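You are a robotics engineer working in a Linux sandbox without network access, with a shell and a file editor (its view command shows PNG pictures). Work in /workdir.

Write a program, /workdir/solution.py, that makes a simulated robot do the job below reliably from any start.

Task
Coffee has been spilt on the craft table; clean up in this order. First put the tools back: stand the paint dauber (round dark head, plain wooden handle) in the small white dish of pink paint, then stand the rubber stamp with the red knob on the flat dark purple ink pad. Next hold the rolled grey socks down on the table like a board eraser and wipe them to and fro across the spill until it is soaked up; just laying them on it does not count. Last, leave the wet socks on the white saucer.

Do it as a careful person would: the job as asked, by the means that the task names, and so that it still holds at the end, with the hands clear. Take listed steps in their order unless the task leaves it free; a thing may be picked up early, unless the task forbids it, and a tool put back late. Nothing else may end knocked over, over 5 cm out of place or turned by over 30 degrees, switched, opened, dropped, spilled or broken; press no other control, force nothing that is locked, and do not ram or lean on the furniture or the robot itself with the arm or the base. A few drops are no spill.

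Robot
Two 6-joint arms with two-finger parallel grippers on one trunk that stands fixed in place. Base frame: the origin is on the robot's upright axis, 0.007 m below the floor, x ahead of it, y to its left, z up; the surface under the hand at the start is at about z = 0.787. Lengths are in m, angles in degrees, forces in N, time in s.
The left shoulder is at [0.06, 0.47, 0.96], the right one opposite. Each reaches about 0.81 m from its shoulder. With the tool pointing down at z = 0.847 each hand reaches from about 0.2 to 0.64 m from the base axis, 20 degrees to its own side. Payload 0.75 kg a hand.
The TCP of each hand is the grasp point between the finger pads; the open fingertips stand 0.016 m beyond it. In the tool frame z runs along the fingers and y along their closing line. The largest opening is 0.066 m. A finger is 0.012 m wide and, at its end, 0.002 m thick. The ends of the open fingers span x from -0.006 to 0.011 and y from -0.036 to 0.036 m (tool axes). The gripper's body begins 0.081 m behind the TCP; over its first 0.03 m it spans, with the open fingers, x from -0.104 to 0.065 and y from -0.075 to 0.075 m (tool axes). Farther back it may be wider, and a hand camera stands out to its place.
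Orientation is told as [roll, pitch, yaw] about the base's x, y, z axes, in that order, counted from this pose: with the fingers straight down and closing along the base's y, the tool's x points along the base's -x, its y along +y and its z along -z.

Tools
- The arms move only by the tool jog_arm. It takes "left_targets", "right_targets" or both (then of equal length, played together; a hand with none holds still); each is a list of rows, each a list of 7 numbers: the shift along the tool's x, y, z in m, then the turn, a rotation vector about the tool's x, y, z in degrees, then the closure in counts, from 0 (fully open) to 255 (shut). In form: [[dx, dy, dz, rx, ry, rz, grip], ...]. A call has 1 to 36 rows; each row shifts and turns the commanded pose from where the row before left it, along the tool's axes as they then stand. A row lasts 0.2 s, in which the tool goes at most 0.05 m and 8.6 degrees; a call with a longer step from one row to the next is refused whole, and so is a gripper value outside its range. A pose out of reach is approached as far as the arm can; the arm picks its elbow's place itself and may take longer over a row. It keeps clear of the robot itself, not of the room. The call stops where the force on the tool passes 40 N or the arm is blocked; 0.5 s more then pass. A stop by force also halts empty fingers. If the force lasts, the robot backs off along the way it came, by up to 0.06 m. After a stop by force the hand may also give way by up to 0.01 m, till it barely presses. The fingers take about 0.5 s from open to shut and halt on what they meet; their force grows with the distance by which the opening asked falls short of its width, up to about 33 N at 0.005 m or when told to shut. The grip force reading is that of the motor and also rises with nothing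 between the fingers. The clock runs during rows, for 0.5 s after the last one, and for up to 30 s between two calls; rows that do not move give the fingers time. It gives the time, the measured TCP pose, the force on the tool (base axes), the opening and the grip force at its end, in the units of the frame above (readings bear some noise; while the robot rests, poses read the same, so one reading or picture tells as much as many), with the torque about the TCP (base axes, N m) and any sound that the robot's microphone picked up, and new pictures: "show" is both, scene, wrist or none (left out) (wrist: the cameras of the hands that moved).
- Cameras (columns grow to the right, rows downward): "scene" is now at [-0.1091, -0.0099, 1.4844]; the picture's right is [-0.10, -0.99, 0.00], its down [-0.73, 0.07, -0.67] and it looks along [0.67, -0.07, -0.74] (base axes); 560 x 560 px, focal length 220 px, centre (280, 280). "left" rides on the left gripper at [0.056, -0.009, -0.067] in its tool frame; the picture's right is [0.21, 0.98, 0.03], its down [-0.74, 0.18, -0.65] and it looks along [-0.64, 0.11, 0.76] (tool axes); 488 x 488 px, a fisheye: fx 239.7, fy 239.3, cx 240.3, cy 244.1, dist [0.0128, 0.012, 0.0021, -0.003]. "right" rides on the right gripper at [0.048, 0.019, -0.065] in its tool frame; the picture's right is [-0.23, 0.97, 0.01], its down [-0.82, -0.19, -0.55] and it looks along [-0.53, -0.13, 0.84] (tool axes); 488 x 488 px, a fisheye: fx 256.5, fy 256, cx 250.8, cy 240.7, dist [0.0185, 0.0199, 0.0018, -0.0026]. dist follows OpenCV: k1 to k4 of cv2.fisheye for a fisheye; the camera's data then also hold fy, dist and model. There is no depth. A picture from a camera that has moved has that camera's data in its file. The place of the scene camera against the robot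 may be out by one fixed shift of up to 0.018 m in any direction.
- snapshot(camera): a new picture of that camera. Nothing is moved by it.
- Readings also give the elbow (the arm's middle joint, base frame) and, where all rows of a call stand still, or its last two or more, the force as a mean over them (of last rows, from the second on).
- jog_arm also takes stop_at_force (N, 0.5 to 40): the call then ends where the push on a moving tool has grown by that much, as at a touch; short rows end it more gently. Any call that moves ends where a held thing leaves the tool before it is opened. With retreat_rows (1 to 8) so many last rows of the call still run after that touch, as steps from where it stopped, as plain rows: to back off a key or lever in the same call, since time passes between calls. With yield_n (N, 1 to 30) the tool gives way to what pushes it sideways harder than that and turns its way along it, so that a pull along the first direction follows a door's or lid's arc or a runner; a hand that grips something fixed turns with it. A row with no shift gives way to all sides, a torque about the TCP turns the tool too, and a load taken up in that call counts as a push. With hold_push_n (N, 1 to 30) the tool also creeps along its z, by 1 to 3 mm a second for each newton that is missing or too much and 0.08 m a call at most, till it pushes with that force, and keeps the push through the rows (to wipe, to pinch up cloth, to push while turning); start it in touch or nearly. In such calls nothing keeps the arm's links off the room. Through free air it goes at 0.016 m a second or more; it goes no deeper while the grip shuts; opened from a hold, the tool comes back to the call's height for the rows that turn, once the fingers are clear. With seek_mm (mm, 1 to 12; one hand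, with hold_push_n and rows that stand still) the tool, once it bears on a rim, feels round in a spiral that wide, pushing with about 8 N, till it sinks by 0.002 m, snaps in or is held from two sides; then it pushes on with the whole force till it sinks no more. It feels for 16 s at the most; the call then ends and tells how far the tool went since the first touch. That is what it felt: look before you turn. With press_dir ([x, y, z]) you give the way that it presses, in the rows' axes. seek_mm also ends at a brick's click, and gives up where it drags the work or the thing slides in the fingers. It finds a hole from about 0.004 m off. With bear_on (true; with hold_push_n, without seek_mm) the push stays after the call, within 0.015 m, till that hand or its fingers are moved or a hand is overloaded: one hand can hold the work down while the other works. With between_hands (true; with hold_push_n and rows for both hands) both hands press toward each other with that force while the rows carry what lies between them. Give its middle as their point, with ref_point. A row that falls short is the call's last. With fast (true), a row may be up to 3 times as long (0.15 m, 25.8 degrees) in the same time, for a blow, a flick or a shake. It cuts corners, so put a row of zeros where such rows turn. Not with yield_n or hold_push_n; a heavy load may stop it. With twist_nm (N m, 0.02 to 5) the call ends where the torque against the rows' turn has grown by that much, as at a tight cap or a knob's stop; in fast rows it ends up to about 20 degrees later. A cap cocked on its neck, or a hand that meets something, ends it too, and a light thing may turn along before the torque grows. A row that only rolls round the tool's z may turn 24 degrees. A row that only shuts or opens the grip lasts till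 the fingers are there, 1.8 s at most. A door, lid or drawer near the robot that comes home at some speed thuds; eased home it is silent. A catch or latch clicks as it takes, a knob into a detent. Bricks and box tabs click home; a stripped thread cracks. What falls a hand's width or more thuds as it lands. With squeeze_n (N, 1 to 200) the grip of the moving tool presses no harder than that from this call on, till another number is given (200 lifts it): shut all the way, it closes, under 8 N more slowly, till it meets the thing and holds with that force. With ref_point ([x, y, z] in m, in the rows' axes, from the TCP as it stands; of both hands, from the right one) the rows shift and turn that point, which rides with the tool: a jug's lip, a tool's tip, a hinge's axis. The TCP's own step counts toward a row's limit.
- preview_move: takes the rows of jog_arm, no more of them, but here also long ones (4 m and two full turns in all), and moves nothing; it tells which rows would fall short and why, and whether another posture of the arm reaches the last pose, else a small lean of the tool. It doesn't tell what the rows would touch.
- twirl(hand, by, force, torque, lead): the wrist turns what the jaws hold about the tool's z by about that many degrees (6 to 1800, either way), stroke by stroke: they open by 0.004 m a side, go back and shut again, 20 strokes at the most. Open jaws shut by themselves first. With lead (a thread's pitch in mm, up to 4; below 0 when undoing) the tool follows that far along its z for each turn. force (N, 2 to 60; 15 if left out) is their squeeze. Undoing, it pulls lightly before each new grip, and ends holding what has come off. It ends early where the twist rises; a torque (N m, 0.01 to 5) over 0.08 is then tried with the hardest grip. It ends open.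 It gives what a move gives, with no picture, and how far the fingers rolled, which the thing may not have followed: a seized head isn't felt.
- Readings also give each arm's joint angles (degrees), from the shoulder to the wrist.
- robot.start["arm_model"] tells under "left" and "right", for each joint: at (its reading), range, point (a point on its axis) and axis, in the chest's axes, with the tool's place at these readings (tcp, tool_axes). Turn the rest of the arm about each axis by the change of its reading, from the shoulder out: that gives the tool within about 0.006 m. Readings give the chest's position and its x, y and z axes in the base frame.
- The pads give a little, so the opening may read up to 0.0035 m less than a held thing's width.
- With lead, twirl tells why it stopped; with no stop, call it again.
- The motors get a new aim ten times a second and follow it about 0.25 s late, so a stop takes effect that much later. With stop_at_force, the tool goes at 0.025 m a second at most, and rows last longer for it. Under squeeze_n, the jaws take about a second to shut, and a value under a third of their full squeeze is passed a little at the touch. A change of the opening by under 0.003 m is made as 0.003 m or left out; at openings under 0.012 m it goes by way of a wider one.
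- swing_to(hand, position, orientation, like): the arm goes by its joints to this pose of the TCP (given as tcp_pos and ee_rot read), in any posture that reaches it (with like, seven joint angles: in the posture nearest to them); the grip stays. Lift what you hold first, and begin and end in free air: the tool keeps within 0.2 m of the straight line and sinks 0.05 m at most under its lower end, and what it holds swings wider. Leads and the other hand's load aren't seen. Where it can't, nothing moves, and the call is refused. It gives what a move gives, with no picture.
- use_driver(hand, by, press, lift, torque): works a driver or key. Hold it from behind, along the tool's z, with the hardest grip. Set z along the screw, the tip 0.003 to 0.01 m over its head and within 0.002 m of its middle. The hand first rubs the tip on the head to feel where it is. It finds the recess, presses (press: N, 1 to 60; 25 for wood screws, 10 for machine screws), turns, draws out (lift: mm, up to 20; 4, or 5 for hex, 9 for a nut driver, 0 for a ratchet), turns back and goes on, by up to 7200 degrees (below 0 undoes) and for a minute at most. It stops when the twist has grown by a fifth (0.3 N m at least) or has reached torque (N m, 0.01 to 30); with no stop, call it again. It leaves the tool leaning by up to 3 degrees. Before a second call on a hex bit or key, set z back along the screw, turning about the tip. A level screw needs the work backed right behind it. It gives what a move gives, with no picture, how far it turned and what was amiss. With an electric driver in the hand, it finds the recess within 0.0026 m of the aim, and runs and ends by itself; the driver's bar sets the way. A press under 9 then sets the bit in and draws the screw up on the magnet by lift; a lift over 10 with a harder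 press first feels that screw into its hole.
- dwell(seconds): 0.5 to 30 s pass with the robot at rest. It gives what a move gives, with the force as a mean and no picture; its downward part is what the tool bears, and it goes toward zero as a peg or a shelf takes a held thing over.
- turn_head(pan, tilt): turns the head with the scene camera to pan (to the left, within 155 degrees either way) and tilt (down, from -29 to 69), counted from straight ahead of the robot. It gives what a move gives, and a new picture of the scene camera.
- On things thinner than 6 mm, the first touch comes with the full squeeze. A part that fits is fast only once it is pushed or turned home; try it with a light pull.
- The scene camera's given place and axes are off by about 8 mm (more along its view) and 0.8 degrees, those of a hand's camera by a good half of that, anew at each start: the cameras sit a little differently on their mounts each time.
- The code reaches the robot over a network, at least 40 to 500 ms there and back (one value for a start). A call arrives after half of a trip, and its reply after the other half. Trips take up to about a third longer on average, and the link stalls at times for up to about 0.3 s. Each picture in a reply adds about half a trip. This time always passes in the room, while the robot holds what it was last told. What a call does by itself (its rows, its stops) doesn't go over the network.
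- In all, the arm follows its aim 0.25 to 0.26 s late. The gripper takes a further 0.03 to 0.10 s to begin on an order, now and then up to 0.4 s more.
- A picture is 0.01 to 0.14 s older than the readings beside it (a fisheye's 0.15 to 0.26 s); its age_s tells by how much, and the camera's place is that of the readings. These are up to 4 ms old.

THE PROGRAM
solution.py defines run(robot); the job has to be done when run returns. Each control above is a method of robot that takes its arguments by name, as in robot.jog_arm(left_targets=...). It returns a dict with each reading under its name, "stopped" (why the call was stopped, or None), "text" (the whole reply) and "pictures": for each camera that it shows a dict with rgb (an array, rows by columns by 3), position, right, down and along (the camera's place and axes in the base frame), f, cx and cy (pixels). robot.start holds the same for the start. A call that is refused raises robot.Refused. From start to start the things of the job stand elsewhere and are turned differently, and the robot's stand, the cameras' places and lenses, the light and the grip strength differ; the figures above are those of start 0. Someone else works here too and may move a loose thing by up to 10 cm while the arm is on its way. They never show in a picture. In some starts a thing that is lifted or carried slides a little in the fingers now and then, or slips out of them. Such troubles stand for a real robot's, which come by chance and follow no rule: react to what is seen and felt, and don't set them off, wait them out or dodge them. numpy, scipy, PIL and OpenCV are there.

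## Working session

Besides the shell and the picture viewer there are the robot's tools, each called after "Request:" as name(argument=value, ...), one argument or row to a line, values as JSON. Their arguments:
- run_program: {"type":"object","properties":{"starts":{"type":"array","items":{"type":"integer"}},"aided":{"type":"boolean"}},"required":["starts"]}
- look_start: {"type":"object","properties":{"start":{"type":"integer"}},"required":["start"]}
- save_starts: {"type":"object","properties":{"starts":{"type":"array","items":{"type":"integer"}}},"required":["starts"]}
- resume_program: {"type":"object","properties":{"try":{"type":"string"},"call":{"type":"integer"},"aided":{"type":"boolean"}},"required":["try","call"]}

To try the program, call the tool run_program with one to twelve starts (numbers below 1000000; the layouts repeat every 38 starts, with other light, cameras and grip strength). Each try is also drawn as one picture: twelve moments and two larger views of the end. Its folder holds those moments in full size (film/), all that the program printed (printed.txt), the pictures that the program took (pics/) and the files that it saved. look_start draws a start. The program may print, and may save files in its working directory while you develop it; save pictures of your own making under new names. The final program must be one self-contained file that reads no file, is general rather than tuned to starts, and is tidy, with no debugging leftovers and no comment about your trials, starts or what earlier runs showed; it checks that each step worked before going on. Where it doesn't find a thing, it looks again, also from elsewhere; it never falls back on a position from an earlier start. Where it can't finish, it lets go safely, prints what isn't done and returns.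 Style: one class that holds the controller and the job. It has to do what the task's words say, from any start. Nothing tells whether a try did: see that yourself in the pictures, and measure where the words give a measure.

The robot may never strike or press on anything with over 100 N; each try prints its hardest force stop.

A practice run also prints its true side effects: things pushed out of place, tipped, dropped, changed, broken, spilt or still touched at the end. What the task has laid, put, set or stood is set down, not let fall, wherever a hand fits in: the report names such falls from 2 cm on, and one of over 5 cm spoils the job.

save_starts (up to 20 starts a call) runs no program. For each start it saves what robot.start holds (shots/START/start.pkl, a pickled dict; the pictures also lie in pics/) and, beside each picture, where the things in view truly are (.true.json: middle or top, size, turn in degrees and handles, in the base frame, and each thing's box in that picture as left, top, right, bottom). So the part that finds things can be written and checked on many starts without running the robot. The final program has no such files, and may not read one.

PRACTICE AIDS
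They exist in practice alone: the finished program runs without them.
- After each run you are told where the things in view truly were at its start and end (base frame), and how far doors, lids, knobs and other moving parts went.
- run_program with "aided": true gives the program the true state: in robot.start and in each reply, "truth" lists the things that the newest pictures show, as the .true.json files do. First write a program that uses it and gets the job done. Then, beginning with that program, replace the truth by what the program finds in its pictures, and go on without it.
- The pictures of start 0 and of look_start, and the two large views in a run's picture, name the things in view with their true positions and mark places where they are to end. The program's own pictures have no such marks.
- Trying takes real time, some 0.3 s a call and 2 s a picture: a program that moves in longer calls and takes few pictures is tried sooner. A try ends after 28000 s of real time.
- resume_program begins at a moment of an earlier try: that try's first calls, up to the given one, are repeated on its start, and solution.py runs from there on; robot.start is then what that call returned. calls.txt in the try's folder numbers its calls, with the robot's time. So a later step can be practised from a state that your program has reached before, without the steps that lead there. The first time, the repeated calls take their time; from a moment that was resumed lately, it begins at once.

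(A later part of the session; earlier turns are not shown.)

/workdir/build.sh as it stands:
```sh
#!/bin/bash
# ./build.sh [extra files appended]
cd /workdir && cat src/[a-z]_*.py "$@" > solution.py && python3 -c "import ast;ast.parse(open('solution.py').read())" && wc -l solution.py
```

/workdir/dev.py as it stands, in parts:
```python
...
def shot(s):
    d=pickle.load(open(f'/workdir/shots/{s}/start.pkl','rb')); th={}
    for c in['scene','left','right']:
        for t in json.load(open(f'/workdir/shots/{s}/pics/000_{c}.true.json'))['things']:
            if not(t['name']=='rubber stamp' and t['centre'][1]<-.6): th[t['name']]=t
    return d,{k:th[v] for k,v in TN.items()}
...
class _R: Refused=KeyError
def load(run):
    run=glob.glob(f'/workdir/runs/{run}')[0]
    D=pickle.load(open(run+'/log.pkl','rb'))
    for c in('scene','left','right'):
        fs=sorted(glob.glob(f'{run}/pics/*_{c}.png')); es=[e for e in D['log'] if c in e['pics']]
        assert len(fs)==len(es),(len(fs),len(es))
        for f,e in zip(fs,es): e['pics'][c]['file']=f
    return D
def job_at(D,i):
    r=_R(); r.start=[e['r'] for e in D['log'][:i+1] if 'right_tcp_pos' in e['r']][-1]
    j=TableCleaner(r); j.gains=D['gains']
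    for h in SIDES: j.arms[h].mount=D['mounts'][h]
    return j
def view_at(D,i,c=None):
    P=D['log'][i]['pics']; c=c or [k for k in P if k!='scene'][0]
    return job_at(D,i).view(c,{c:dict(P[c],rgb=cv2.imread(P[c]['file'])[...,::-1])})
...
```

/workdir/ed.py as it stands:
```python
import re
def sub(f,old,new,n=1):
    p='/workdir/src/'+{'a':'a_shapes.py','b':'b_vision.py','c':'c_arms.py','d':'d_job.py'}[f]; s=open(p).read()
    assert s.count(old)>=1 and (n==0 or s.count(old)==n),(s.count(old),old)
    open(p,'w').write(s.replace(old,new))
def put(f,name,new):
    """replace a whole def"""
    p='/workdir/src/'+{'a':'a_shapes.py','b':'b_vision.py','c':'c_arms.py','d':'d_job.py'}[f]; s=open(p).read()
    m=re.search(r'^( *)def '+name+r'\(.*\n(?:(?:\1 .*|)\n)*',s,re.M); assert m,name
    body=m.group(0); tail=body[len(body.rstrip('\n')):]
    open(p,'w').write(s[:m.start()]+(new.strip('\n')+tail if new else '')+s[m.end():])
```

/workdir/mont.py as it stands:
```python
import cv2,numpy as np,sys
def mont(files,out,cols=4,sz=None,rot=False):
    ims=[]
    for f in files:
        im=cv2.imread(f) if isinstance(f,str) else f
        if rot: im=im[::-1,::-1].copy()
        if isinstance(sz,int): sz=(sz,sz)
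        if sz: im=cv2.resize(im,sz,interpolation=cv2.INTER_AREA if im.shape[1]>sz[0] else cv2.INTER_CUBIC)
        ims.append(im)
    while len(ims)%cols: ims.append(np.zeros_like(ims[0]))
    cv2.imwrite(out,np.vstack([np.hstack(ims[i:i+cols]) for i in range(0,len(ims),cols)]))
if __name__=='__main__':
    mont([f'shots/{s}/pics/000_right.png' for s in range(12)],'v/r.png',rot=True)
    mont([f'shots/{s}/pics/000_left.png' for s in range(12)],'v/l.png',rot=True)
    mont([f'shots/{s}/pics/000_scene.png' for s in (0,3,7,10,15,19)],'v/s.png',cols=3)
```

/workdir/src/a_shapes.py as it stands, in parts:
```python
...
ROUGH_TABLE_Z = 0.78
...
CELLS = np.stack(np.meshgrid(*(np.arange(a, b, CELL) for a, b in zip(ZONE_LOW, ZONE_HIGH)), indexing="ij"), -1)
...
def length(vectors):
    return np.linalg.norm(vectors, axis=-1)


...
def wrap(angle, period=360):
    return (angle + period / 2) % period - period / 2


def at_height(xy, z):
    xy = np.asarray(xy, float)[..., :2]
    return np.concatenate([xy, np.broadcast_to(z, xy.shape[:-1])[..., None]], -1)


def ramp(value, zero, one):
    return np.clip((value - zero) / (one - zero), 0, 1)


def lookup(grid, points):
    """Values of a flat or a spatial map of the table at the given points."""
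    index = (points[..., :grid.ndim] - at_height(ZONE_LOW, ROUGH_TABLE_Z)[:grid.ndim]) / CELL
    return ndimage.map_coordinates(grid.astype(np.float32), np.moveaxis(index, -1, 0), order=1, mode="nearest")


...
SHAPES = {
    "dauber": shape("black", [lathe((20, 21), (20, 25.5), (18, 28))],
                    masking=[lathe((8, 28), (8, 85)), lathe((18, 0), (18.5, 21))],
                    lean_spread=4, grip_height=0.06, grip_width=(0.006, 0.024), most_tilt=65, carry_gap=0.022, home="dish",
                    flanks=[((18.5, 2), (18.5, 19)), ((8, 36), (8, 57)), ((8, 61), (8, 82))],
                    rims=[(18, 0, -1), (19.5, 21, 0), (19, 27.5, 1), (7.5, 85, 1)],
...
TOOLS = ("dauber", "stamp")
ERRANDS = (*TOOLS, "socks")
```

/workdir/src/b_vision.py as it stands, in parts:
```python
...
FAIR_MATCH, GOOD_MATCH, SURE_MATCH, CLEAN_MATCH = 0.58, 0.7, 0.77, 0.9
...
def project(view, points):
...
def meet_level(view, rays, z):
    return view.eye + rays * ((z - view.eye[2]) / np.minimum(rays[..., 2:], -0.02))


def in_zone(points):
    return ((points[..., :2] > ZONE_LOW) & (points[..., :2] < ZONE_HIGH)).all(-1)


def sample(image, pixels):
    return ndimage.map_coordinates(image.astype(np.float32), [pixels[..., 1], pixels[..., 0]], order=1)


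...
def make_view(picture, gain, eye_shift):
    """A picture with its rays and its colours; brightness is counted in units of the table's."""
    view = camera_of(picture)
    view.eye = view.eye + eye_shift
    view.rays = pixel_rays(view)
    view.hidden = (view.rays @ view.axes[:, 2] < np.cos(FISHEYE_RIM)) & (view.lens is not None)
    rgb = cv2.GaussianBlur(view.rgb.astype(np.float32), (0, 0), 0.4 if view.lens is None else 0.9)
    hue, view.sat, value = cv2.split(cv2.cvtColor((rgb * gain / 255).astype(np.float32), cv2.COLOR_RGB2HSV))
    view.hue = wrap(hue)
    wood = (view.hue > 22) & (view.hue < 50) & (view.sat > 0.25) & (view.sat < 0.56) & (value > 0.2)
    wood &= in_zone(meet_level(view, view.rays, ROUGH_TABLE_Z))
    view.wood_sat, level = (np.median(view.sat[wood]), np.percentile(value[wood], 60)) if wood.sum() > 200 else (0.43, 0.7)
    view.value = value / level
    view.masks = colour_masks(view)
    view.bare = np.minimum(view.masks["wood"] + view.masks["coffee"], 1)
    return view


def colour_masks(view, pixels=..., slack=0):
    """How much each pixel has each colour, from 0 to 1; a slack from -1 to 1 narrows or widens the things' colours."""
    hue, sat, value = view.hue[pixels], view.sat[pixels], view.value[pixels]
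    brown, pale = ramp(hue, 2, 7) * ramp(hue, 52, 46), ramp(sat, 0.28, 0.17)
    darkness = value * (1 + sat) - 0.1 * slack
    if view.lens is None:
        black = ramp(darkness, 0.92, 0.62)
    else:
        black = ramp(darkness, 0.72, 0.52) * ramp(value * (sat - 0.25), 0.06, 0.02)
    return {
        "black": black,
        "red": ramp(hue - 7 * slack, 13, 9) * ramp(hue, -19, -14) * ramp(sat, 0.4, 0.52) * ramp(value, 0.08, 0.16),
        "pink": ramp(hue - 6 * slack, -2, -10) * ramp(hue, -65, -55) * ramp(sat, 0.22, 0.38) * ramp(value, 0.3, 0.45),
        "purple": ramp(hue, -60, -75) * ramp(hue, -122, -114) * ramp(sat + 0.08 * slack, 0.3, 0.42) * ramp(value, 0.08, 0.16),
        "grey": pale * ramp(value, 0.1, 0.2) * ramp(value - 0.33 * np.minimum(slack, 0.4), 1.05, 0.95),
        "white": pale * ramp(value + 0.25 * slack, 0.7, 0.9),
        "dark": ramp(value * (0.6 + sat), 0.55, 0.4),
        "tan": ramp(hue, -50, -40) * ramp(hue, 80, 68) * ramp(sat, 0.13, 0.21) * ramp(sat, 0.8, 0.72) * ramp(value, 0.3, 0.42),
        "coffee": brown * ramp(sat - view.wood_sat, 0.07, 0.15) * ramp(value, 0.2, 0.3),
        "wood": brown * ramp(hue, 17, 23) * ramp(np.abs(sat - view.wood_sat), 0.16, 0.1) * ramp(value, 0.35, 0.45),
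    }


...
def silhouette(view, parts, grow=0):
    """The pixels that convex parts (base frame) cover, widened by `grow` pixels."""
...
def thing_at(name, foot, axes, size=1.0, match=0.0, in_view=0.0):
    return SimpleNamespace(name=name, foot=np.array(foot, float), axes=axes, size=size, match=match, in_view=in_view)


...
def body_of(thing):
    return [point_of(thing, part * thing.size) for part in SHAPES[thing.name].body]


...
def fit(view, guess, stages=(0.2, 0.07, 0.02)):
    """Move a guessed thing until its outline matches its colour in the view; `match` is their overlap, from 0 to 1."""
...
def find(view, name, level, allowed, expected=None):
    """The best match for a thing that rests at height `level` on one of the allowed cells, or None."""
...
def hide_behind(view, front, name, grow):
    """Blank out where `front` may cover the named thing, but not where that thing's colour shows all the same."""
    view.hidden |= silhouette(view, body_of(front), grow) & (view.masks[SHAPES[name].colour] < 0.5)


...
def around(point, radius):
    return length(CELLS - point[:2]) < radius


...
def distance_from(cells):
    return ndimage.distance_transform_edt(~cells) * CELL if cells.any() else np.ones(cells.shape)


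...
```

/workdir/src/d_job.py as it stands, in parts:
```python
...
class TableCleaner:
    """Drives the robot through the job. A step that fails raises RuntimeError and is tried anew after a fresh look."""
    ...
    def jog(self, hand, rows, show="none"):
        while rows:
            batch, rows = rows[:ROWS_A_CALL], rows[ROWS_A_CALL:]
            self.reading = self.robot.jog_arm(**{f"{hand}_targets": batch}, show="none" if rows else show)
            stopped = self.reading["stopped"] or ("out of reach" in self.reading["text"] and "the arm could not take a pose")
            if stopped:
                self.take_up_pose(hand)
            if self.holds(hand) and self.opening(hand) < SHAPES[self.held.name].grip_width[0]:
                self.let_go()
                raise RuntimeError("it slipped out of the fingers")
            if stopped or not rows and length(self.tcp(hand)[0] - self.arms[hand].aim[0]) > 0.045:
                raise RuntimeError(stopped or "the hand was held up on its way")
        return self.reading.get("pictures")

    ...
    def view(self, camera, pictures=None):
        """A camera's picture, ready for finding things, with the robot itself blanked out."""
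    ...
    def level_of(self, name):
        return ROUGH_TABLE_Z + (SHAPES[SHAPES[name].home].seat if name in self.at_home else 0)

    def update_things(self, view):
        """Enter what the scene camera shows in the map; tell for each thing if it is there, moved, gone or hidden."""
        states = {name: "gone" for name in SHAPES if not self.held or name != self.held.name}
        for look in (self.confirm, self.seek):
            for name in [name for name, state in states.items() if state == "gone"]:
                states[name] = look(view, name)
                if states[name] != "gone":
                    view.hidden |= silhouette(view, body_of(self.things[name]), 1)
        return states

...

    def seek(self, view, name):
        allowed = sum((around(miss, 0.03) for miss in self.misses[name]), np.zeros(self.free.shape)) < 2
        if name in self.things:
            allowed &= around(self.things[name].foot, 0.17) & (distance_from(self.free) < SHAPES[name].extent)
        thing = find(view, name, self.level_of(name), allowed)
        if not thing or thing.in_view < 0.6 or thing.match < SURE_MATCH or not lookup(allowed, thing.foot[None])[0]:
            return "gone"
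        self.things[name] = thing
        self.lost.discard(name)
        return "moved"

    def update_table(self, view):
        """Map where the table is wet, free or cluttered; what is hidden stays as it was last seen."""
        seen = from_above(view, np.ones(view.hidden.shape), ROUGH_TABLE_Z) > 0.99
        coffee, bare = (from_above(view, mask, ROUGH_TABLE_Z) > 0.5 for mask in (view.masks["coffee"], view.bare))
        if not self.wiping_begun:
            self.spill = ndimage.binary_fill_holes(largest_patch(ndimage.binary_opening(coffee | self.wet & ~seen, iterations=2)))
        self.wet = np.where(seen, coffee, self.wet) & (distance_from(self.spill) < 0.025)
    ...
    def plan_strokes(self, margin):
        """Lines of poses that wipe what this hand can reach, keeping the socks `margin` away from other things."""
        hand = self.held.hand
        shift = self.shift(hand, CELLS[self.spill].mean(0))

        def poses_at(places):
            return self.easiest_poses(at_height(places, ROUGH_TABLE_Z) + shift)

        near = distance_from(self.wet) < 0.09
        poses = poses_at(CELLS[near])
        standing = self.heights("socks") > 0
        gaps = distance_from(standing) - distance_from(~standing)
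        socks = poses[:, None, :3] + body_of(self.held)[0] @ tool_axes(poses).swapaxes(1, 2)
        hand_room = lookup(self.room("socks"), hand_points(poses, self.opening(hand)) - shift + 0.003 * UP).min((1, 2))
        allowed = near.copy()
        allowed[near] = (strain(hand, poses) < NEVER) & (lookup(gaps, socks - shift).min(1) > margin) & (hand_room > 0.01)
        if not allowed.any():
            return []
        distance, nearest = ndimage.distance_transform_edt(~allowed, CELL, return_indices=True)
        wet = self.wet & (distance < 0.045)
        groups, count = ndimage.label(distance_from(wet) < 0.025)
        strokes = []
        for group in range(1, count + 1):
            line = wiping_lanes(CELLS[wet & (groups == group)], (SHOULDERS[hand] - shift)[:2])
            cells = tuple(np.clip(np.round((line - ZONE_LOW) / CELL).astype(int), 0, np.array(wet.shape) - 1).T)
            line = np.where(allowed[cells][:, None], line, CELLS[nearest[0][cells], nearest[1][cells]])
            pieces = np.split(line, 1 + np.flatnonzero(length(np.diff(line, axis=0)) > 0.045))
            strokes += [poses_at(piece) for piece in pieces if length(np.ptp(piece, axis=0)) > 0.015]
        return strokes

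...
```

View /workdir/v/a.png

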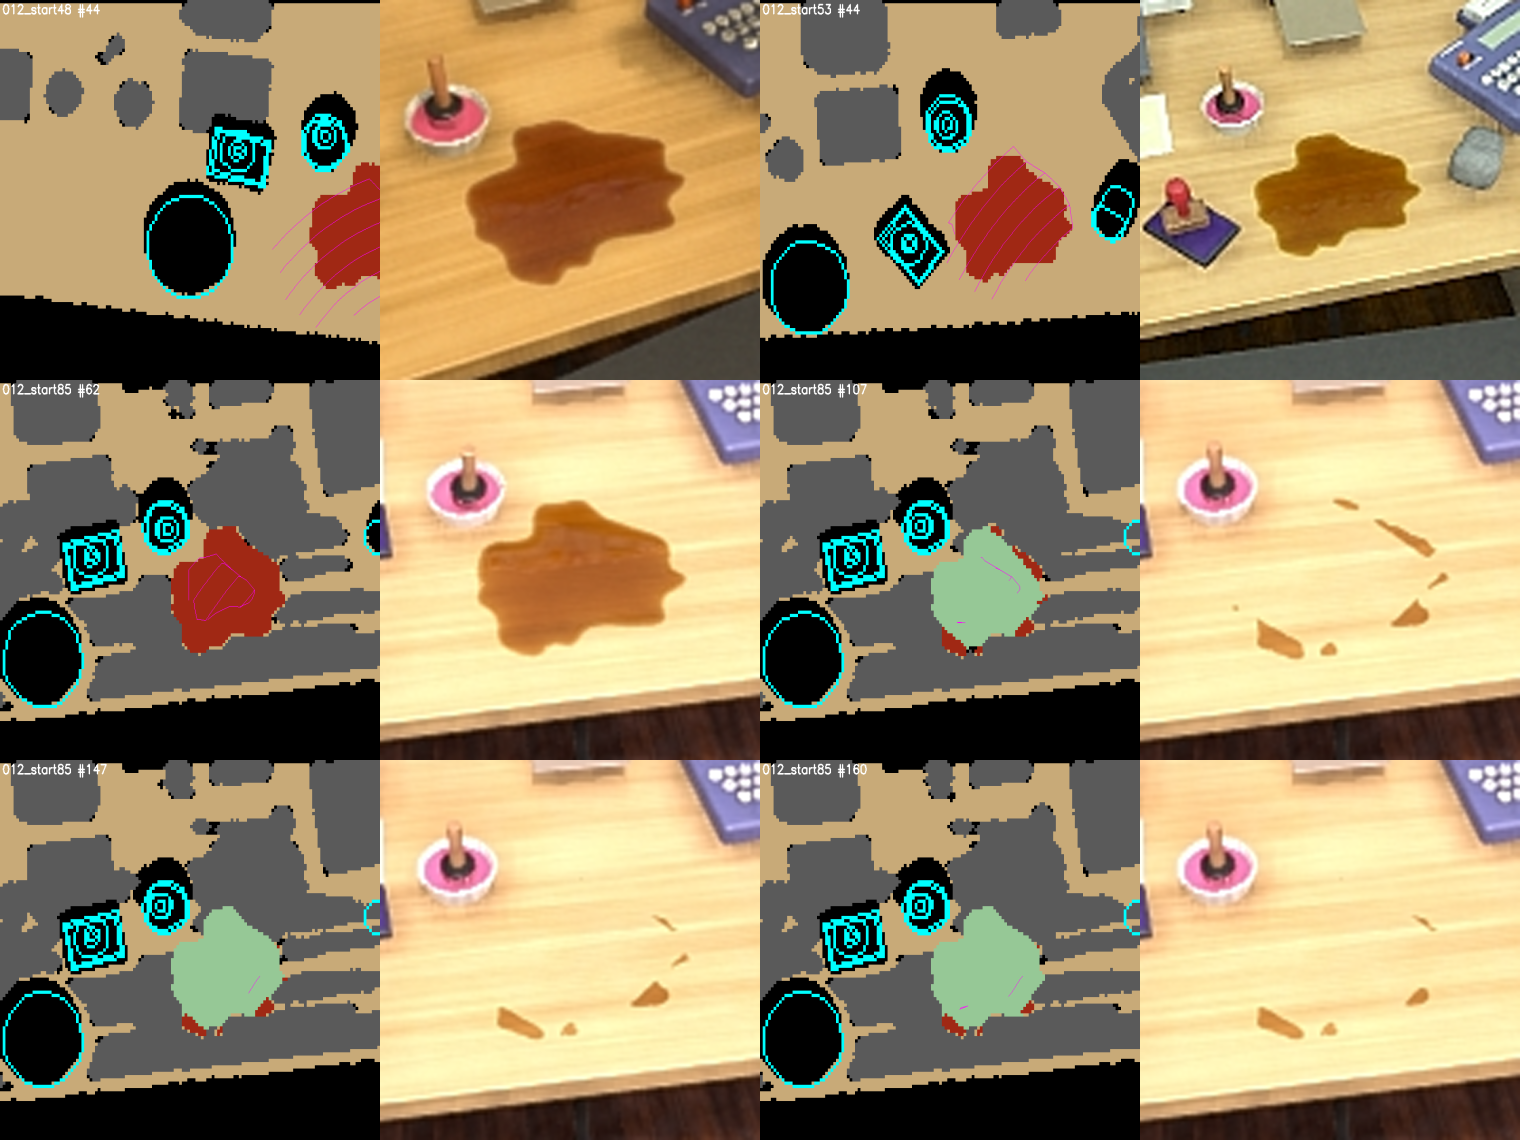

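```bash
cd /workdir && for s in 48 53 85; do echo == $s; grep -E "sight|^ +<|plan_pick|held" runs/012_start$s/trace.txt | sed -E 's/truetilt [0-9]+//; s/ +/ /g; s/0\././g' | head -$([ $s = 85 ] && echo 36 || echo 32) | cut -c1-110; done; python3 - <<'EOF'
from dev import *
D=load('012_start85'); v=view_at(D,D['maps'][0][0],'scene'); print(D['gains'],v.wood_sat)
for p in [(.35,-.1),(.33,.1),(.55,-.2),(.4,-.3),(.6,0.0),(.329,.277),(.574,.217),(.42,-.6)]:
    x,y=project(v,np.r_[p,.78]).astype(int); print(p,v.rgb[y,x],v.hue[y,x].round(),v.sat[y,x].round(2),v.value[y,x].round(2))
EOF
```

```text
== 48
 <dauber [ .514 -.368 .78 ] m.91 v1.00 lean 0 yaw -24 err [ 45. -36. -9.] >
 <stamp [ .45 -.448 .78 ] m.96 v1.00 lean 0 yaw 9 err [ 42. -41. -9.] >
 <socks [ .301 -.716 .779] m.96 v1.00 lean 0 yaw -26 err [ 29. -61. -1.] >
 <dish [ .541 -.251 .78 ] m.97 v1.00 lean 0 yaw 0 err [ 43. -28. -9.] >
 <pad [ .519 -.094 .78 ] m.98 v1.00 lean 0 yaw 79 err [ 39. -18. -9.] >
 <saucer [ .383 -.003 .779] m.99 v1.00 lean 0 yaw -1 err [ 35. -14. -1.] >
 #4 sight = <dauber [ .481 -.331 .787] m.95 v1.00 lean 7 yaw -26 err [12. 1. -2.] >
 #4 plan_pick = (right [ .484 -.331 .841 -2.348 15. ])
 #5 sight = <dauber [ .479 -.327 .792] m.97 v1.00 lean 4 yaw -27 err [1. 5. 3.] >
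 #6 sight_again = <dauber [ .476 -.326 .793] m.97 v1.00 lean 4 yaw -28 err [7. 6. 4.] >
 #7 sight_again = <dauber [ .474 -.326 .792] m.96 v1.00 lean 4 yaw -32 err [5. 6. 3.] >
 #10 held <dauber [ .503 -.212 .839] m.00 v.00 lean 1 yaw -9 err [. 8. 4.] > tilt 11 [ .015 -.001 .052]
 #10 sight = <dish [ .504 -.216 .789] m.99 v.57 lean 0 yaw 9 err [ 6. 7. -.] >
 #20 sight_again = <dauber [ .512 -.215 .796] m.97 v1.00 lean 2 yaw 4 err [7. 7. 4.] >
 #20 sight_again = <dish [ .505 -.216 .796] m.99 v.70 lean 1 yaw 13 err [7. 7. 7.] >
 #22 plan_pick = (right [ .417 -.408 .838 3.2 2. ])
 #23 sight = <stamp [ .41 -.404 .8 ] m.98 v1.00 lean 3 yaw -29 err [ 2. 3. 11.] >
 #24 sight_again = <stamp [ .409 -.402 .798] m.96 v1.00 lean 3 yaw -21 err [1. 5. 9.] >
 #25 sight_again = <stamp [ .407 -.4 .794] m.94 v1.00 lean 2 yaw -21 err [-1. 7. 5.] >
 #28 held <stamp [ .476 -.061 .843] m.00 v.00 lean 1 yaw 14 err [-6. 1. 6.] > tilt 16 [.019 .001 .045]
 #28 sight = <pad [ .482 -.063 .794] m.99 v.67 lean 2 yaw 80 err [ 2. 13. 5.] >
 #38 sight_again = <stamp [ .487 -.062 .815] m.98 v1.00 lean 4 yaw 1 err [-. 11. 11.] >
 #38 sight_again = <pad [ .485 -.062 .797] m.99 v.58 lean 2 yaw 80 err [ 3. 12. 8.] >
 #40 plan_pick = (right [ .266 -.676 .825 -26.121 1. ])
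 #41 sight = <socks [ .267 -.671 .797] m.97 v1.00 lean 0 yaw -23 err [ -5. -16. 8.] >
 #42 sight_again = <socks [ .267 -.668 .796] m.98 v1.00 lean 1 yaw -22 err [ -5. -13. 7.] >
 #43 sight_again = <socks [ .267 -.665 .795] m.97 v.97 lean 1 yaw -22 err [ -5. -1. 6.] >
 <dauber [ .55 -.217 .786] m.89 v1.00 lean 0 yaw 5 err [ 47. -26. -7.] >
 xx plan_pick LookupError('the dish was not found')
 xx plan_pick LookupError('the dish was not found')
 xx plan_pick LookupError('the dish was not found')
== 53
 <dauber [ .534 -.083 .78 ] m.95 v1.00 lean 0 yaw 31 err [ 4. -6. 9.] >
 <stamp [ .518 -.271 .78 ] m.94 v1.00 lean 0 yaw -34 err [ 2. -7. 9.] >
 <socks [ .435 -.303 .78 ] m.90 v1.00 lean 0 yaw -30 err [ 3. -7. 9.] >
 <dish [.571 . .78 ] m.95 v1.00 lean 0 yaw -8 err [ . -7. 9.] >
 <pad [.385 .069 .78 ] m.98 v1.00 lean 0 yaw 47 err [ 1. -6. 9.] >
 <saucer [.32 .256 .781] m.99 v1.00 lean 0 yaw -19 err [ 3. -6. 1.] >
 #4 sight = <dauber [ .524 -.069 .775] m.96 v1.00 lean 4 yaw 36 err [-6. 8. 4.] >
 #4 plan_pick = (right [ .525 -.064 .832 69.262 4. ])
 #5 sight = <dauber [ .533 -.072 .78 ] m.96 v1.00 lean 4 yaw 47 err [3. 5. 9.] >
 #6 sight_again = <dauber [ .534 -.075 .781] m.94 v1.00 lean 4 yaw 47 err [ 4. 2. 1.] >
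 #7 sight_again = <dauber [ .535 -.078 .78 ] m.93 v1.00 lean 4 yaw 46 err [ 5. -1. 9.] >
 #10 held <dauber [.563 .005 .832] m.00 v.00 lean 3 yaw 19 err [ 4. -3. 7.] > tilt 42 [.043 .004 .037]
 #10 sight = <dish [.57 .007 .772] m.99 v.89 lean 5 yaw -8 err [-1. -. 1.] >
 #19 sight_again = <dauber [.574 .009 .782] m.93 v1.00 lean 6 yaw -4 err [ 7. -1. 7.] >
 #19 sight_again = <dish [.569 .004 .779] m.98 v.69 lean 5 yaw -11 err [-2. -3. 8.] >
 #21 plan_pick = (right [ .519 -.259 .825 68.374 25. ])
 #22 sight = <stamp [ .516 -.262 .781] m.98 v1.00 lean 4 yaw -30 err [-. 2. 1.] >
 #23 sight_again = <stamp [ .516 -.265 .779] m.97 v1.00 lean 4 yaw -30 err [-. -1. 8.] >
 #24 sight_again = <stamp [ .516 -.269 .777] m.98 v1.00 lean 5 yaw -29 err [-. -5. 6.] >
 #25 sight_again = <stamp [ .517 -.27 .778] m.98 v1.00 lean 5 yaw -29 err [ 1. -6. 7.] >
 #28 held <stamp [.378 .069 .833] m.00 v.00 lean 7 yaw -40 err [-5. -4. 8.] > tilt 25 [.026 .007 .035]
 #28 sight = <pad [.38 .075 .778] m.99 v.78 lean 1 yaw 43 err [-4. . 7.] >
 #38 sight_again = <stamp [.378 .077 .792] m.97 v1.00 lean 6 yaw -2 err [-9. -2. 6.] >
 #38 sight_again = <pad [.378 .076 .778] m.99 v.57 lean 3 yaw 44 err [-6. 2. 7.] >
 #40 plan_pick = (right [ .434 -.295 .809 -29.987 15. ])
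 #41 sight = <socks [ .422 -.292 .774] m.96 v1.00 lean 0 yaw -34 err [-1. 4. 3.] >
 #42 sight_again = <socks [ .424 -.296 .773] m.96 v1.00 lean 0 yaw -35 err [-8. . 2.] >
 #43 sight_again = <socks [ .426 -.298 .773] m.95 v.96 lean 1 yaw -35 err [-6. -2. 2.] >
 #81 plan_pick = (left [ .337 -.061 .808 -88.377 15. ])
 #82 sight = <socks [ .337 -.061 .778] m.98 v1.00 lean 0 yaw 91 err [-1. -1. 7.] >
 #83 sight_again = <socks [ .337 -.061 .778] m.98 v1.00 lean 0 yaw 92 err [-1. -1. 7.] >
 #84 sight_again = <socks [ .337 -.062 .777] m.97 v.99 lean 0 yaw 92 err [-1. -2. 6.] >
== 85
 <dauber [ .57 -.048 .78 ] m.92 v1.00 lean 0 yaw -0 err [16. -3. 1.] >
 <stamp [ .62 -.099 .78 ] m.99 v1.00 lean 0 yaw 12 err [18. -2. 1.] >
 <socks [ .522 -.367 .78 ] m.93 v1.00 lean 0 yaw 97 err [ 26. -11. 1.] >
 <dish [.536 .042 .78 ] m.94 v1.00 lean 0 yaw 5 err [ 9. -5. 1.] >
 <pad [.483 .174 .78 ] m.98 v1.00 lean 0 yaw 101 err [ 4. -6. 1.] >
 <saucer [.332 .268 .781] m.99 v1.00 lean 0 yaw -2 err [ 3. -9. 11.] >
 #4 sight = <dauber [ .55 -.054 .764] m.97 v1.00 lean 5 yaw -3 err [-4. -9. -6.] >
 #4 plan_pick = (right [ .555 -.053 .82 9.586 4. ])
 #5 sight = <dauber [ .559 -.059 .765] m.96 v1.00 lean 4 yaw -4 err [ 5. -14. -5.] >
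 #6 sight_again = <dauber [ .56 -.057 .767] m.96 v1.00 lean 4 yaw -4 err [ 6. -12. -3.] >
 #7 sight_again = <dauber [ .56 -.056 .768] m.96 v1.00 lean 4 yaw -5 err [ 6. -11. -2.] >
 #10 held <dauber [.517 .023 .814] m.00 v.00 lean 1 yaw 35 err [ 6. -4. -3.] > tilt 43 [ .042 -.001 .037]
 #10 sight = <dish [.529 .038 .761] m.99 v.57 lean 4 yaw 4 err [ 2. -9. -9.] >
 #20 sight_again = <dauber [.526 .036 .767] m.96 v1.00 lean 1 yaw -1 err [ 5. -6. -7.] >
 #20 sight_again = <dish [.526 .036 .766] m.98 v.60 lean 4 yaw 2 err [ -1. -11. -4.] >
 #22 plan_pick = (right [ .612 -.105 .812 63.509 3. ])
 #23 sight = <stamp [ .594 -.107 .772] m.97 v1.00 lean 3 yaw 18 err [ -8. -1. 2.] >
 #24 sight_again = <stamp [ .594 -.106 .771] m.97 v1.00 lean 4 yaw 18 err [-8. -9. 1.] >
 #25 sight_again = <stamp [ .596 -.105 .768] m.97 v1.00 lean 5 yaw 20 err [-6. -8. -2.] >
 #28 held <stamp [ .43 -.056 .794] m.00 v.00 lean 1 yaw 33 err [-2. -8. 1.] > tilt 36 [.029 . .038]
 #40 plan_pick = (left [ .429 -.068 .813 -54.231 3. ])
 #41 sight = <stamp [ .428 -.053 .774] m.93 v1.00 lean 5 yaw 38 err [-1. -2. 4.] >
 #42 sight_again = <stamp [ .426 -.053 .773] m.97 v1.00 lean 4 yaw 33 err [-3. -2. 3.] >
 #43 sight_again = <stamp [ .422 -.054 .77 ] m.94 v1.00 lean 4 yaw 30 err [-7. -3. .] >
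 #46 held <stamp [.464 .173 .833] m.00 v.00 lean 4 yaw 79 err [-5. -9. 5.] > tilt 30 [.031 .004 .039]
 #46 sight = <pad [.482 .173 .774] m.99 v.73 lean 1 yaw 91 err [ 3. -7. 4.] >
 #56 sight_again = <stamp [.486 .176 .793] m.98 v1.00 lean 3 yaw -1 err [-1. -8. 8.] >
 #56 sight_again = <pad [.485 .173 .775] m.99 v.60 lean 3 yaw 92 err [ 4. -6. 5.] >
 #58 plan_pick = (right [ .505 -.371 .797 96.999 15. ])
 #59 sight = <socks [ .493 -.357 .777] m.98 v1.00 lean 0 yaw 98 err [-3. -1. 7.] >
 #60 sight_again = <socks [ .494 -.357 .776] m.98 v1.00 lean 0 yaw 97 err [-2. -1. 6.] >
 #61 sight_again = <socks [ .496 -.357 .775] m.94 v.93 lean 1 yaw 99 err [-. -1. 5.] >
 xx plan_pick LookupError('no way was found to reach it or its place')
 xx plan_pick LookupError('no way was found to reach it or its place')
 xx plan_pick LookupError('no way was found to reach it or its place')
{'right': array([1.007, 0.989, 1.004]), 'left': array([1.014, 0.981, 1.01 ]), 'scene': array([0.971, 1.031, 1.004])} 0.38340187
(0.35, -0.1) [255 244 181] 63.0 0.28 1.02
(0.33, 0.1) [254 236 174] 57.0 0.29 1.0
(0.55, -0.2) [250 222 160] 50.0 0.34 0.99
(0.4, -0.3) [255 222 157] 48.0 0.36 1.01
(0.6, 0.0) [253 219 158] 46.0 0.35 1.0
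(0.329, 0.277) [255 255 255] 153.0 0.06 1.07
(0.574, 0.217) [253 250 252] 156.0 0.05 1.05
(0.42, -0.6) [216 170 118] 37.0 0.44 0.85
```

```bash
cd /workdir && cat > e2.py <<'EOF'
from ed import *
sub('d',"body_of(self.held)[0] @","np.vstack(body_of(self.held)) @")
sub('b','''    view.value = value / level
''','''    view.value, view.glare = value / level, ramp(rgb.max(2), 235, 247)
''')
sub('b','''    brown, pale = ramp(hue, 2, 7) * ramp(hue, 52, 46), ramp(sat, 0.28, 0.17)
''','''    glaring_wood = view.glare[pixels] * ramp(hue, 17, 23) * ramp(hue, 90, 80) * ramp(sat, 0.13, 0.18) * ramp(sat, 0.6, 0.5)
    brown, pale = ramp(hue, 2, 7) * ramp(hue, 52, 46), ramp(sat, 0.28, 0.17) * (1 - glaring_wood)
    wood = brown * ramp(hue, 17, 23) * ramp(np.abs(sat - view.wood_sat), 0.16, 0.1) * ramp(value, 0.35, 0.45)
''')
sub('b','''        "wood": brown * ramp(hue, 17, 23) * ramp(np.abs(sat - view.wood_sat), 0.16, 0.1) * ramp(value, 0.35, 0.45),''','''        "wood": np.maximum(wood, glaring_wood),''')
EOF
python3 e2.py; cat > t21.py <<'EOF'
from dev import *
from dev import _R
import os
ims=[]; st=[]
for s in sorted(map(int,os.listdir('shots'))):
    d,th=shot(s); r=_R(); r.start=d; j=TableCleaner(r); v=j.view('scene',d['pictures'])
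    t=fit(v,thing_at('saucer',[*th['saucer']['centre'][:2],.78],np.eye(3))); t=fit(v,t)
    m=silhouette(v,body_of(t)); j.update_table(v)
    px=lambda cells,a: sample(a,project(v,at_height(CELLS[cells],.78)))
    sp=ndimage.binary_erosion(j.spill,iterations=2); ring=(distance_from(j.spill)>.012)&(distance_from(j.spill)<.03)
    st.append((s,t.match,np.median(v.sat[m]),np.median(px(ring,v.hue)),np.median(px(ring,v.sat))-v.wood_sat,np.median(px(sp,v.hue)),np.percentile(px(sp,v.sat),10)-v.wood_sat,np.median(px(sp,v.value)),j.spill.sum(),j.wet.sum()/j.spill.sum(),v.wood_sat))
    im=np.stack([sample(v.rgb[...,2-c],project(v,at_height(CELLS,.78))) for c in range(3)],-1)
    im[j.clutter]=(255,0,0); im[j.wet]=(0,0,255); im[~j.clutter&~j.free]*=.3
    im=im[::-1,::-1][30:-10,30:-20].astype(np.uint8).copy()
    cv2.putText(im,str(s),(0,12),0,.4,(255,255,255)); ims.append(im)
cv2.imwrite('v/a.png',np.vstack([np.hstack(ims[i:i+5]) for i in range(0,60,5)]))
st=np.array(st)
for k,n in enumerate('saucer_match saucer_sat wood_hue wood_dsat coffee_hue coffee_dsat coffee_val spill wetshare wood_sat'.split(),1):
    o=st[:,k].argsort(); print(n,[(int(st[i,0]),round(float(st[i,k]),2)) for i in [*o[:3],*o[-3:]]])
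EOF
python3 t21.py
```

```text
saucer_match [(81, 0.97), (9, 0.98), (0, 0.98), (12, 1.0), (3, 1.0), (95, 1.0)]
saucer_sat [(11, 0.02), (50, 0.02), (94, 0.02), (46, 0.13), (78, 0.15), (2, 0.15)]
wood_hue [(17, 28.6), (0, 30.0), (16, 30.69), (55, 38.79), (94, 39.13), (85, 49.36)]
wood_dsat [(85, -0.05), (2, -0.03), (78, -0.03), (91, 0.0), (48, 0.0), (15, 0.01)]
coffee_hue [(52, 13.43), (19, 13.63), (2, 13.84), (53, 30.71), (56, 30.73), (1, 30.8)]
coffee_dsat [(9, 0.13), (3, 0.13), (83, 0.17), (56, 0.45), (53, 0.47), (51, 0.52)]
coffee_val [(54, 0.48), (47, 0.53), (6, 0.53), (8, 0.7), (90, 0.71), (14, 0.72)]
spill [(83, 999.0), (3, 1010.0), (9, 1010.0), (38, 1165.0), (48, 1183.0), (95, 1206.0)]
wetshare [(9, 0.98), (11, 1.0), (0, 1.0), (18, 1.03), (10, 1.03), (86, 1.03)]
wood_sat [(10, 0.36), (4, 0.38), (18, 0.39), (43, 0.49), (46, 0.49), (77, 0.51)]
```

View /workdir/v/a.png

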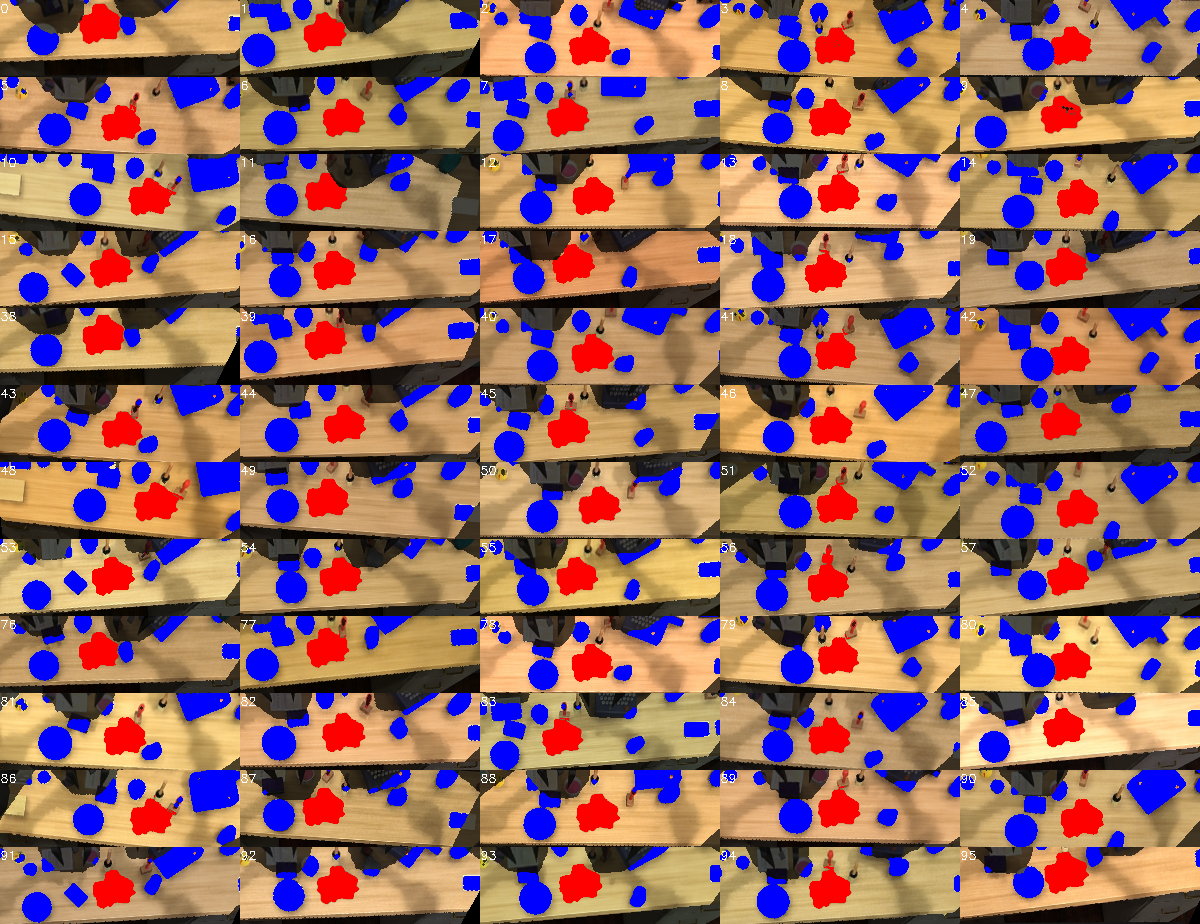

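```bash
cd /workdir && cat > e2.py <<'EOF'
from ed import *
sub('b','''    hue, view.sat, value = cv2''','''    hue, sat, value = cv2''')
sub('b','''    view.hue = wrap(hue)
''','''    view.hue, view.sat = wrap(hue), sat * ramp(rgb.min(2), 252, 235)
''')
EOF
python3 e2.py; cat > t23.py <<'EOF'
from dev import *
from dev import _R
import os
st=[]
for s in sorted(map(int,os.listdir('shots'))):
    d,th=shot(s); r=_R(); r.start=d; j=TableCleaner(r); v=j.view('scene',d['pictures']); j.update_table(v)
    px=lambda cells,a: sample(a,project(v,at_height(CELLS[cells],.78)))
    sp=ndimage.binary_erosion(j.spill,iterations=2)
    w=ndimage.binary_erosion(j.free&~j.spill,iterations=5)&(CELLS[...,0]<.5)&(np.abs(CELLS[...,1]+.15)<.45)
    for n in TOOLS: w&=~around(np.array(th[n]['centre'])+(.03,-.02,0),.1)
    wood=(v.hue>22)&(v.hue<50)&(v.sat>.25)&(v.sat<.56)&in_zone(meet_level(v,v.rays,.78)); wh=np.median(v.hue[wood])
    row=[s]
    for kh,kv in [(0,0),(.005,0),(.008,0),(.005,.1),(.005,.2)]:
        sc=v.sat-v.wood_sat+kh*(wh-v.hue)+kv*(1-v.value)
        row+=[np.percentile(px(sp,sc),2),np.percentile(px(w,sc),99.7)]
    st.append(row)
st=np.array(st)
for k in range(1,11,2):
    o=st[:,k].argsort(); p=st[:,k+1].argsort(); print('coffee',[(int(st[i,0]),round(float(st[i,k]),2)) for i in o[:4]],'wood',[(int(st[i,0]),round(float(st[i,k+1]),2)) for i in p[-4:]])
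EOF
python3 t23.py
```

```text
coffee [(9, 0.1), (3, 0.12), (19, 0.14), (4, 0.16)] wood [(8, 0.08), (48, 0.09), (51, 0.09), (43, 0.09)]
coffee [(9, 0.2), (47, 0.21), (3, 0.21), (92, 0.21)] wood [(8, 0.09), (51, 0.09), (48, 0.09), (43, 0.09)]
coffee [(47, 0.22), (92, 0.24), (56, 0.26), (9, 0.26)] wood [(51, 0.09), (8, 0.09), (48, 0.1), (43, 0.1)]
coffee [(9, 0.25), (47, 0.25), (3, 0.26), (92, 0.26)] wood [(13, 0.12), (43, 0.12), (51, 0.12), (48, 0.13)]
coffee [(47, 0.3), (9, 0.3), (3, 0.3), (38, 0.3)] wood [(13, 0.15), (43, 0.15), (51, 0.16), (48, 0.16)]
```

```bash
cd /workdir && cat > e2.py <<'EOF'
from ed import *
sub('b','''    view.wood_sat, level = (np.median(view.sat[wood]), np.percentile(value[wood], 60)) if wood.sum() > 200 else (0.43, 0.7)
''','''    view.wood_hue, view.wood_sat, level = 34, 0.43, 0.7
    if wood.sum() > 200:
        view.wood_hue, view.wood_sat, level = np.median(view.hue[wood]), np.median(view.sat[wood]), np.percentile(value[wood], 60)
''')
sub('b','''brown * ramp(sat - view.wood_sat, 0.07, 0.15)''','''brown * ramp(sat - view.wood_sat + 0.006 * (view.wood_hue - hue), 0.1, 0.18)''')
sub('d','''        if not thing or thing.in_view < 0.6 or''','''        least_in_view = 0.3 if name in (SHAPES[tool].home for tool in TOOLS) else 0.6
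        if not thing or thing.in_view < least_in_view or''')
EOF
python3 e2.py; cat > t24.py <<'EOF'
from dev import *
# re-finding of the homes with their things on them, in the last scene of each run
from multiprocessing import Pool
def one(run):
    D=load(run); m=[m for m in D['maps'] if len(m)>2]; out=[]
    for n in ('dish','pad','saucer'):
        i=m[-1][0]; v=view_at(D,i,'scene'); j=job_at(D,i); j.things={**m[0][5],**m[-1][5]}; j.free=m[-1][4]; j.at_home=set(ERRANDS); j.lost={n}
        s=j.update_things(v)[n]; t=j.things[n]; out.append(f'{n} {s} {t.match:.2f} v{t.in_view:.2f} d{length(t.foot-m[0][5][n].foot)*1000:.0f}')
    return run,out
for r in Pool(2).map(one,[r[5:] for r in sorted(glob.glob('runs/012*'))]): print(r)
EOF
python3 t24.py
```

```text
('012_start42', ['dish gone 0.98 v1.00 d0', 'pad moved 0.98 v0.43 d2', 'saucer moved 0.98 v0.64 d2'])
('012_start48', ['dish moved 0.98 v0.38 d40', 'pad moved 0.95 v0.41 d12', 'saucer moved 0.99 v0.66 d9'])
('012_start49', ['dish gone 0.98 v1.00 d0', 'pad moved 0.96 v0.38 d1', 'saucer moved 0.98 v0.63 d1'])
('012_start53', ['dish gone 0.95 v1.00 d0', 'pad gone 0.98 v1.00 d0', 'saucer gone 0.98 v0.54 d1'])
('012_start56', ['dish gone 0.96 v1.00 d0', 'pad gone 0.96 v1.00 d0', 'saucer moved 0.99 v0.63 d2'])
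('012_start85', ['dish gone 0.95 v0.86 d1', 'pad gone 0.99 v0.83 d1', 'saucer moved 0.99 v1.00 d1'])
('012_start88', ['dish gone 0.95 v1.00 d0', 'pad moved 0.98 v0.40 d0', 'saucer moved 0.99 v0.66 d3'])
('012_start95', ['dish gone 0.99 v1.00 d0', 'pad moved 0.96 v0.32 d1', 'saucer gone 0.96 v0.60 d0'])
```

```bash
cd /workdir && cat > e2.py <<'EOF'
from ed import *
sub('d','''(SHAPES[tool].home for tool in TOOLS)''','''(SHAPES[guest].home for guest in self.at_home)''')
sub('d','''                if states[name] != "gone":
                    view.hidden''','''                if states[name] != "gone" and name in self.at_home:
                    hide_behind(view, self.things[name], SHAPES[name].home, 1)
                elif states[name] != "gone":
                    view.hidden''')
EOF
python3 e2.py; python3 t24.py; sed -i 's/j.lost={n}/j.lost=set()/; s/j.things={\*\*m\[0\]\[5\],\*\*m\[-1\]\[5\]}/j.things={**m[0][5],**m[-1][5]}/' t24.py; sed -i "s/runs\/012\*/runs\/01[12]*/" t24.py; python3 t24.py
```

```text
('012_start42', ['dish moved 0.97 v0.67 d2', 'pad moved 0.98 v0.73 d2', 'saucer gone 0.99 v0.63 d2'])
('012_start48', ['dish moved 0.99 v0.71 d40', 'pad moved 0.96 v0.62 d11', 'saucer moved 0.99 v0.67 d9'])
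('012_start49', ['dish gone 0.98 v1.00 d0', 'pad moved 0.97 v0.70 d1', 'saucer moved 0.98 v0.65 d1'])
('012_start53', ['dish moved 0.99 v0.61 d2', 'pad moved 0.97 v0.51 d21', 'saucer moved 0.98 v0.59 d0'])
('012_start56', ['dish gone 0.96 v1.00 d0', 'pad moved 0.98 v0.60 d1', 'saucer moved 0.99 v0.69 d2'])
('012_start85', ['dish moved 0.97 v0.67 d12', 'pad moved 0.98 v0.64 d2', 'saucer moved 0.99 v1.00 d1'])
('012_start88', ['dish gone 0.95 v1.00 d0', 'pad moved 0.98 v0.69 d0', 'saucer moved 0.98 v0.67 d3'])
('012_start95', ['dish gone 0.99 v1.00 d0', 'pad moved 0.98 v0.58 d1', 'saucer moved 0.96 v0.62 d1'])
('011_start16', ['dish there 0.97 v0.72 d2', 'pad there 0.95 v0.64 d1', 'saucer there 0.98 v0.66 d1'])
('011_start17', ['dish there 0.99 v0.67 d3', 'pad there 0.98 v0.69 d1', 'saucer there 0.99 v0.65 d0'])
('011_start46', ['dish there 0.97 v0.70 d5', 'pad hidden 0.99 v1.00 d0', 'saucer there 0.96 v0.65 d50'])
('011_start47', ['dish there 1.00 v0.70 d2', 'pad there 0.99 v0.66 d0', 'saucer there 0.97 v0.67 d1'])
('011_start49', ['dish there 0.96 v0.71 d3', 'pad there 0.97 v0.69 d1', 'saucer there 0.99 v0.65 d0'])
('011_start53', ['dish there 0.98 v0.66 d2', 'pad hidden 0.97 v1.00 d0', 'saucer there 0.99 v1.00 d0'])
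('011_start56', ['dish there 1.00 v0.68 d2', 'pad hidden 0.98 v1.00 d1', 'saucer there 0.99 v1.00 d95'])
('011_start88', ['dish there 0.95 v0.65 d2', 'pad there 0.97 v0.69 d0', 'saucer there 0.98 v0.69 d1'])
('012_start42', ['dish there 0.97 v0.67 d2', 'pad there 0.97 v0.72 d2', 'saucer there 0.99 v0.68 d2'])
('012_start48', ['dish moved 0.99 v0.71 d40', 'pad there 0.96 v0.63 d11', 'saucer there 0.99 v0.67 d8'])
('012_start49', ['dish there 0.97 v0.70 d3', 'pad there 0.97 v0.70 d1', 'saucer there 0.98 v0.66 d1'])
('012_start53', ['dish there 0.99 v0.61 d3', 'pad hidden 0.98 v1.00 d0', 'saucer there 0.99 v0.59 d0'])
('012_start56', ['dish there 0.99 v0.65 d2', 'pad hidden 0.96 v1.00 d0', 'saucer there 0.99 v0.69 d2'])
('012_start85', ['dish there 0.97 v0.67 d12', 'pad there 0.96 v0.63 d2', 'saucer there 0.95 v1.00 d1'])
('012_start88', ['dish there 0.95 v0.64 d2', 'pad there 0.96 v0.68 d0', 'saucer there 0.98 v0.67 d3'])
('012_start95', ['dish there 0.96 v0.66 d2', 'pad hidden 0.98 v1.00 d1', 'saucer there 0.96 v0.62 d1'])
```

```bash
cd /workdir && cat > e2.py <<'EOF'
from ed import *
put('d','seek','''
    def seek(self, view, name):
        """Look for a thing about its last place, or anywhere if it has none; what stands in it hides much of it."""
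        allowed = sum((around(miss, 0.03) for miss in self.misses[name]), np.zeros(self.free.shape)) < 2
        expected, least_in_view = None, 0.6
        if name in self.things:
            allowed &= around(self.things[name].foot, 0.17) & (distance_from(self.free) < SHAPES[name].extent + 0.02)
            for guest in (guest for guest in self.at_home - self.lost if SHAPES[guest].home == name):
                expected = thing_at(name, at_height(self.things[guest].foot, ROUGH_TABLE_Z), self.things[name].axes)
                least_in_view = 0.3
        thing = find(view, name, self.level_of(name), allowed, expected)
        if not thing or thing.in_view < least_in_view or thing.match < SURE_MATCH or not lookup(allowed, thing.foot[None])[0]:
            return "gone"
        self.things[name] = thing
        self.lost.discard(name)
        return "moved"
''')
EOF
python3 e2.py; sed -i 's/j.lost=set()/j.lost={n}/' t24.py; python3 t24.py | grep -c gone; python3 t24.py | grep gone
```

```text
0
```

```bash
cd /workdir && ./build.sh debug_tail.py
```

```text
1463 solution.py
```

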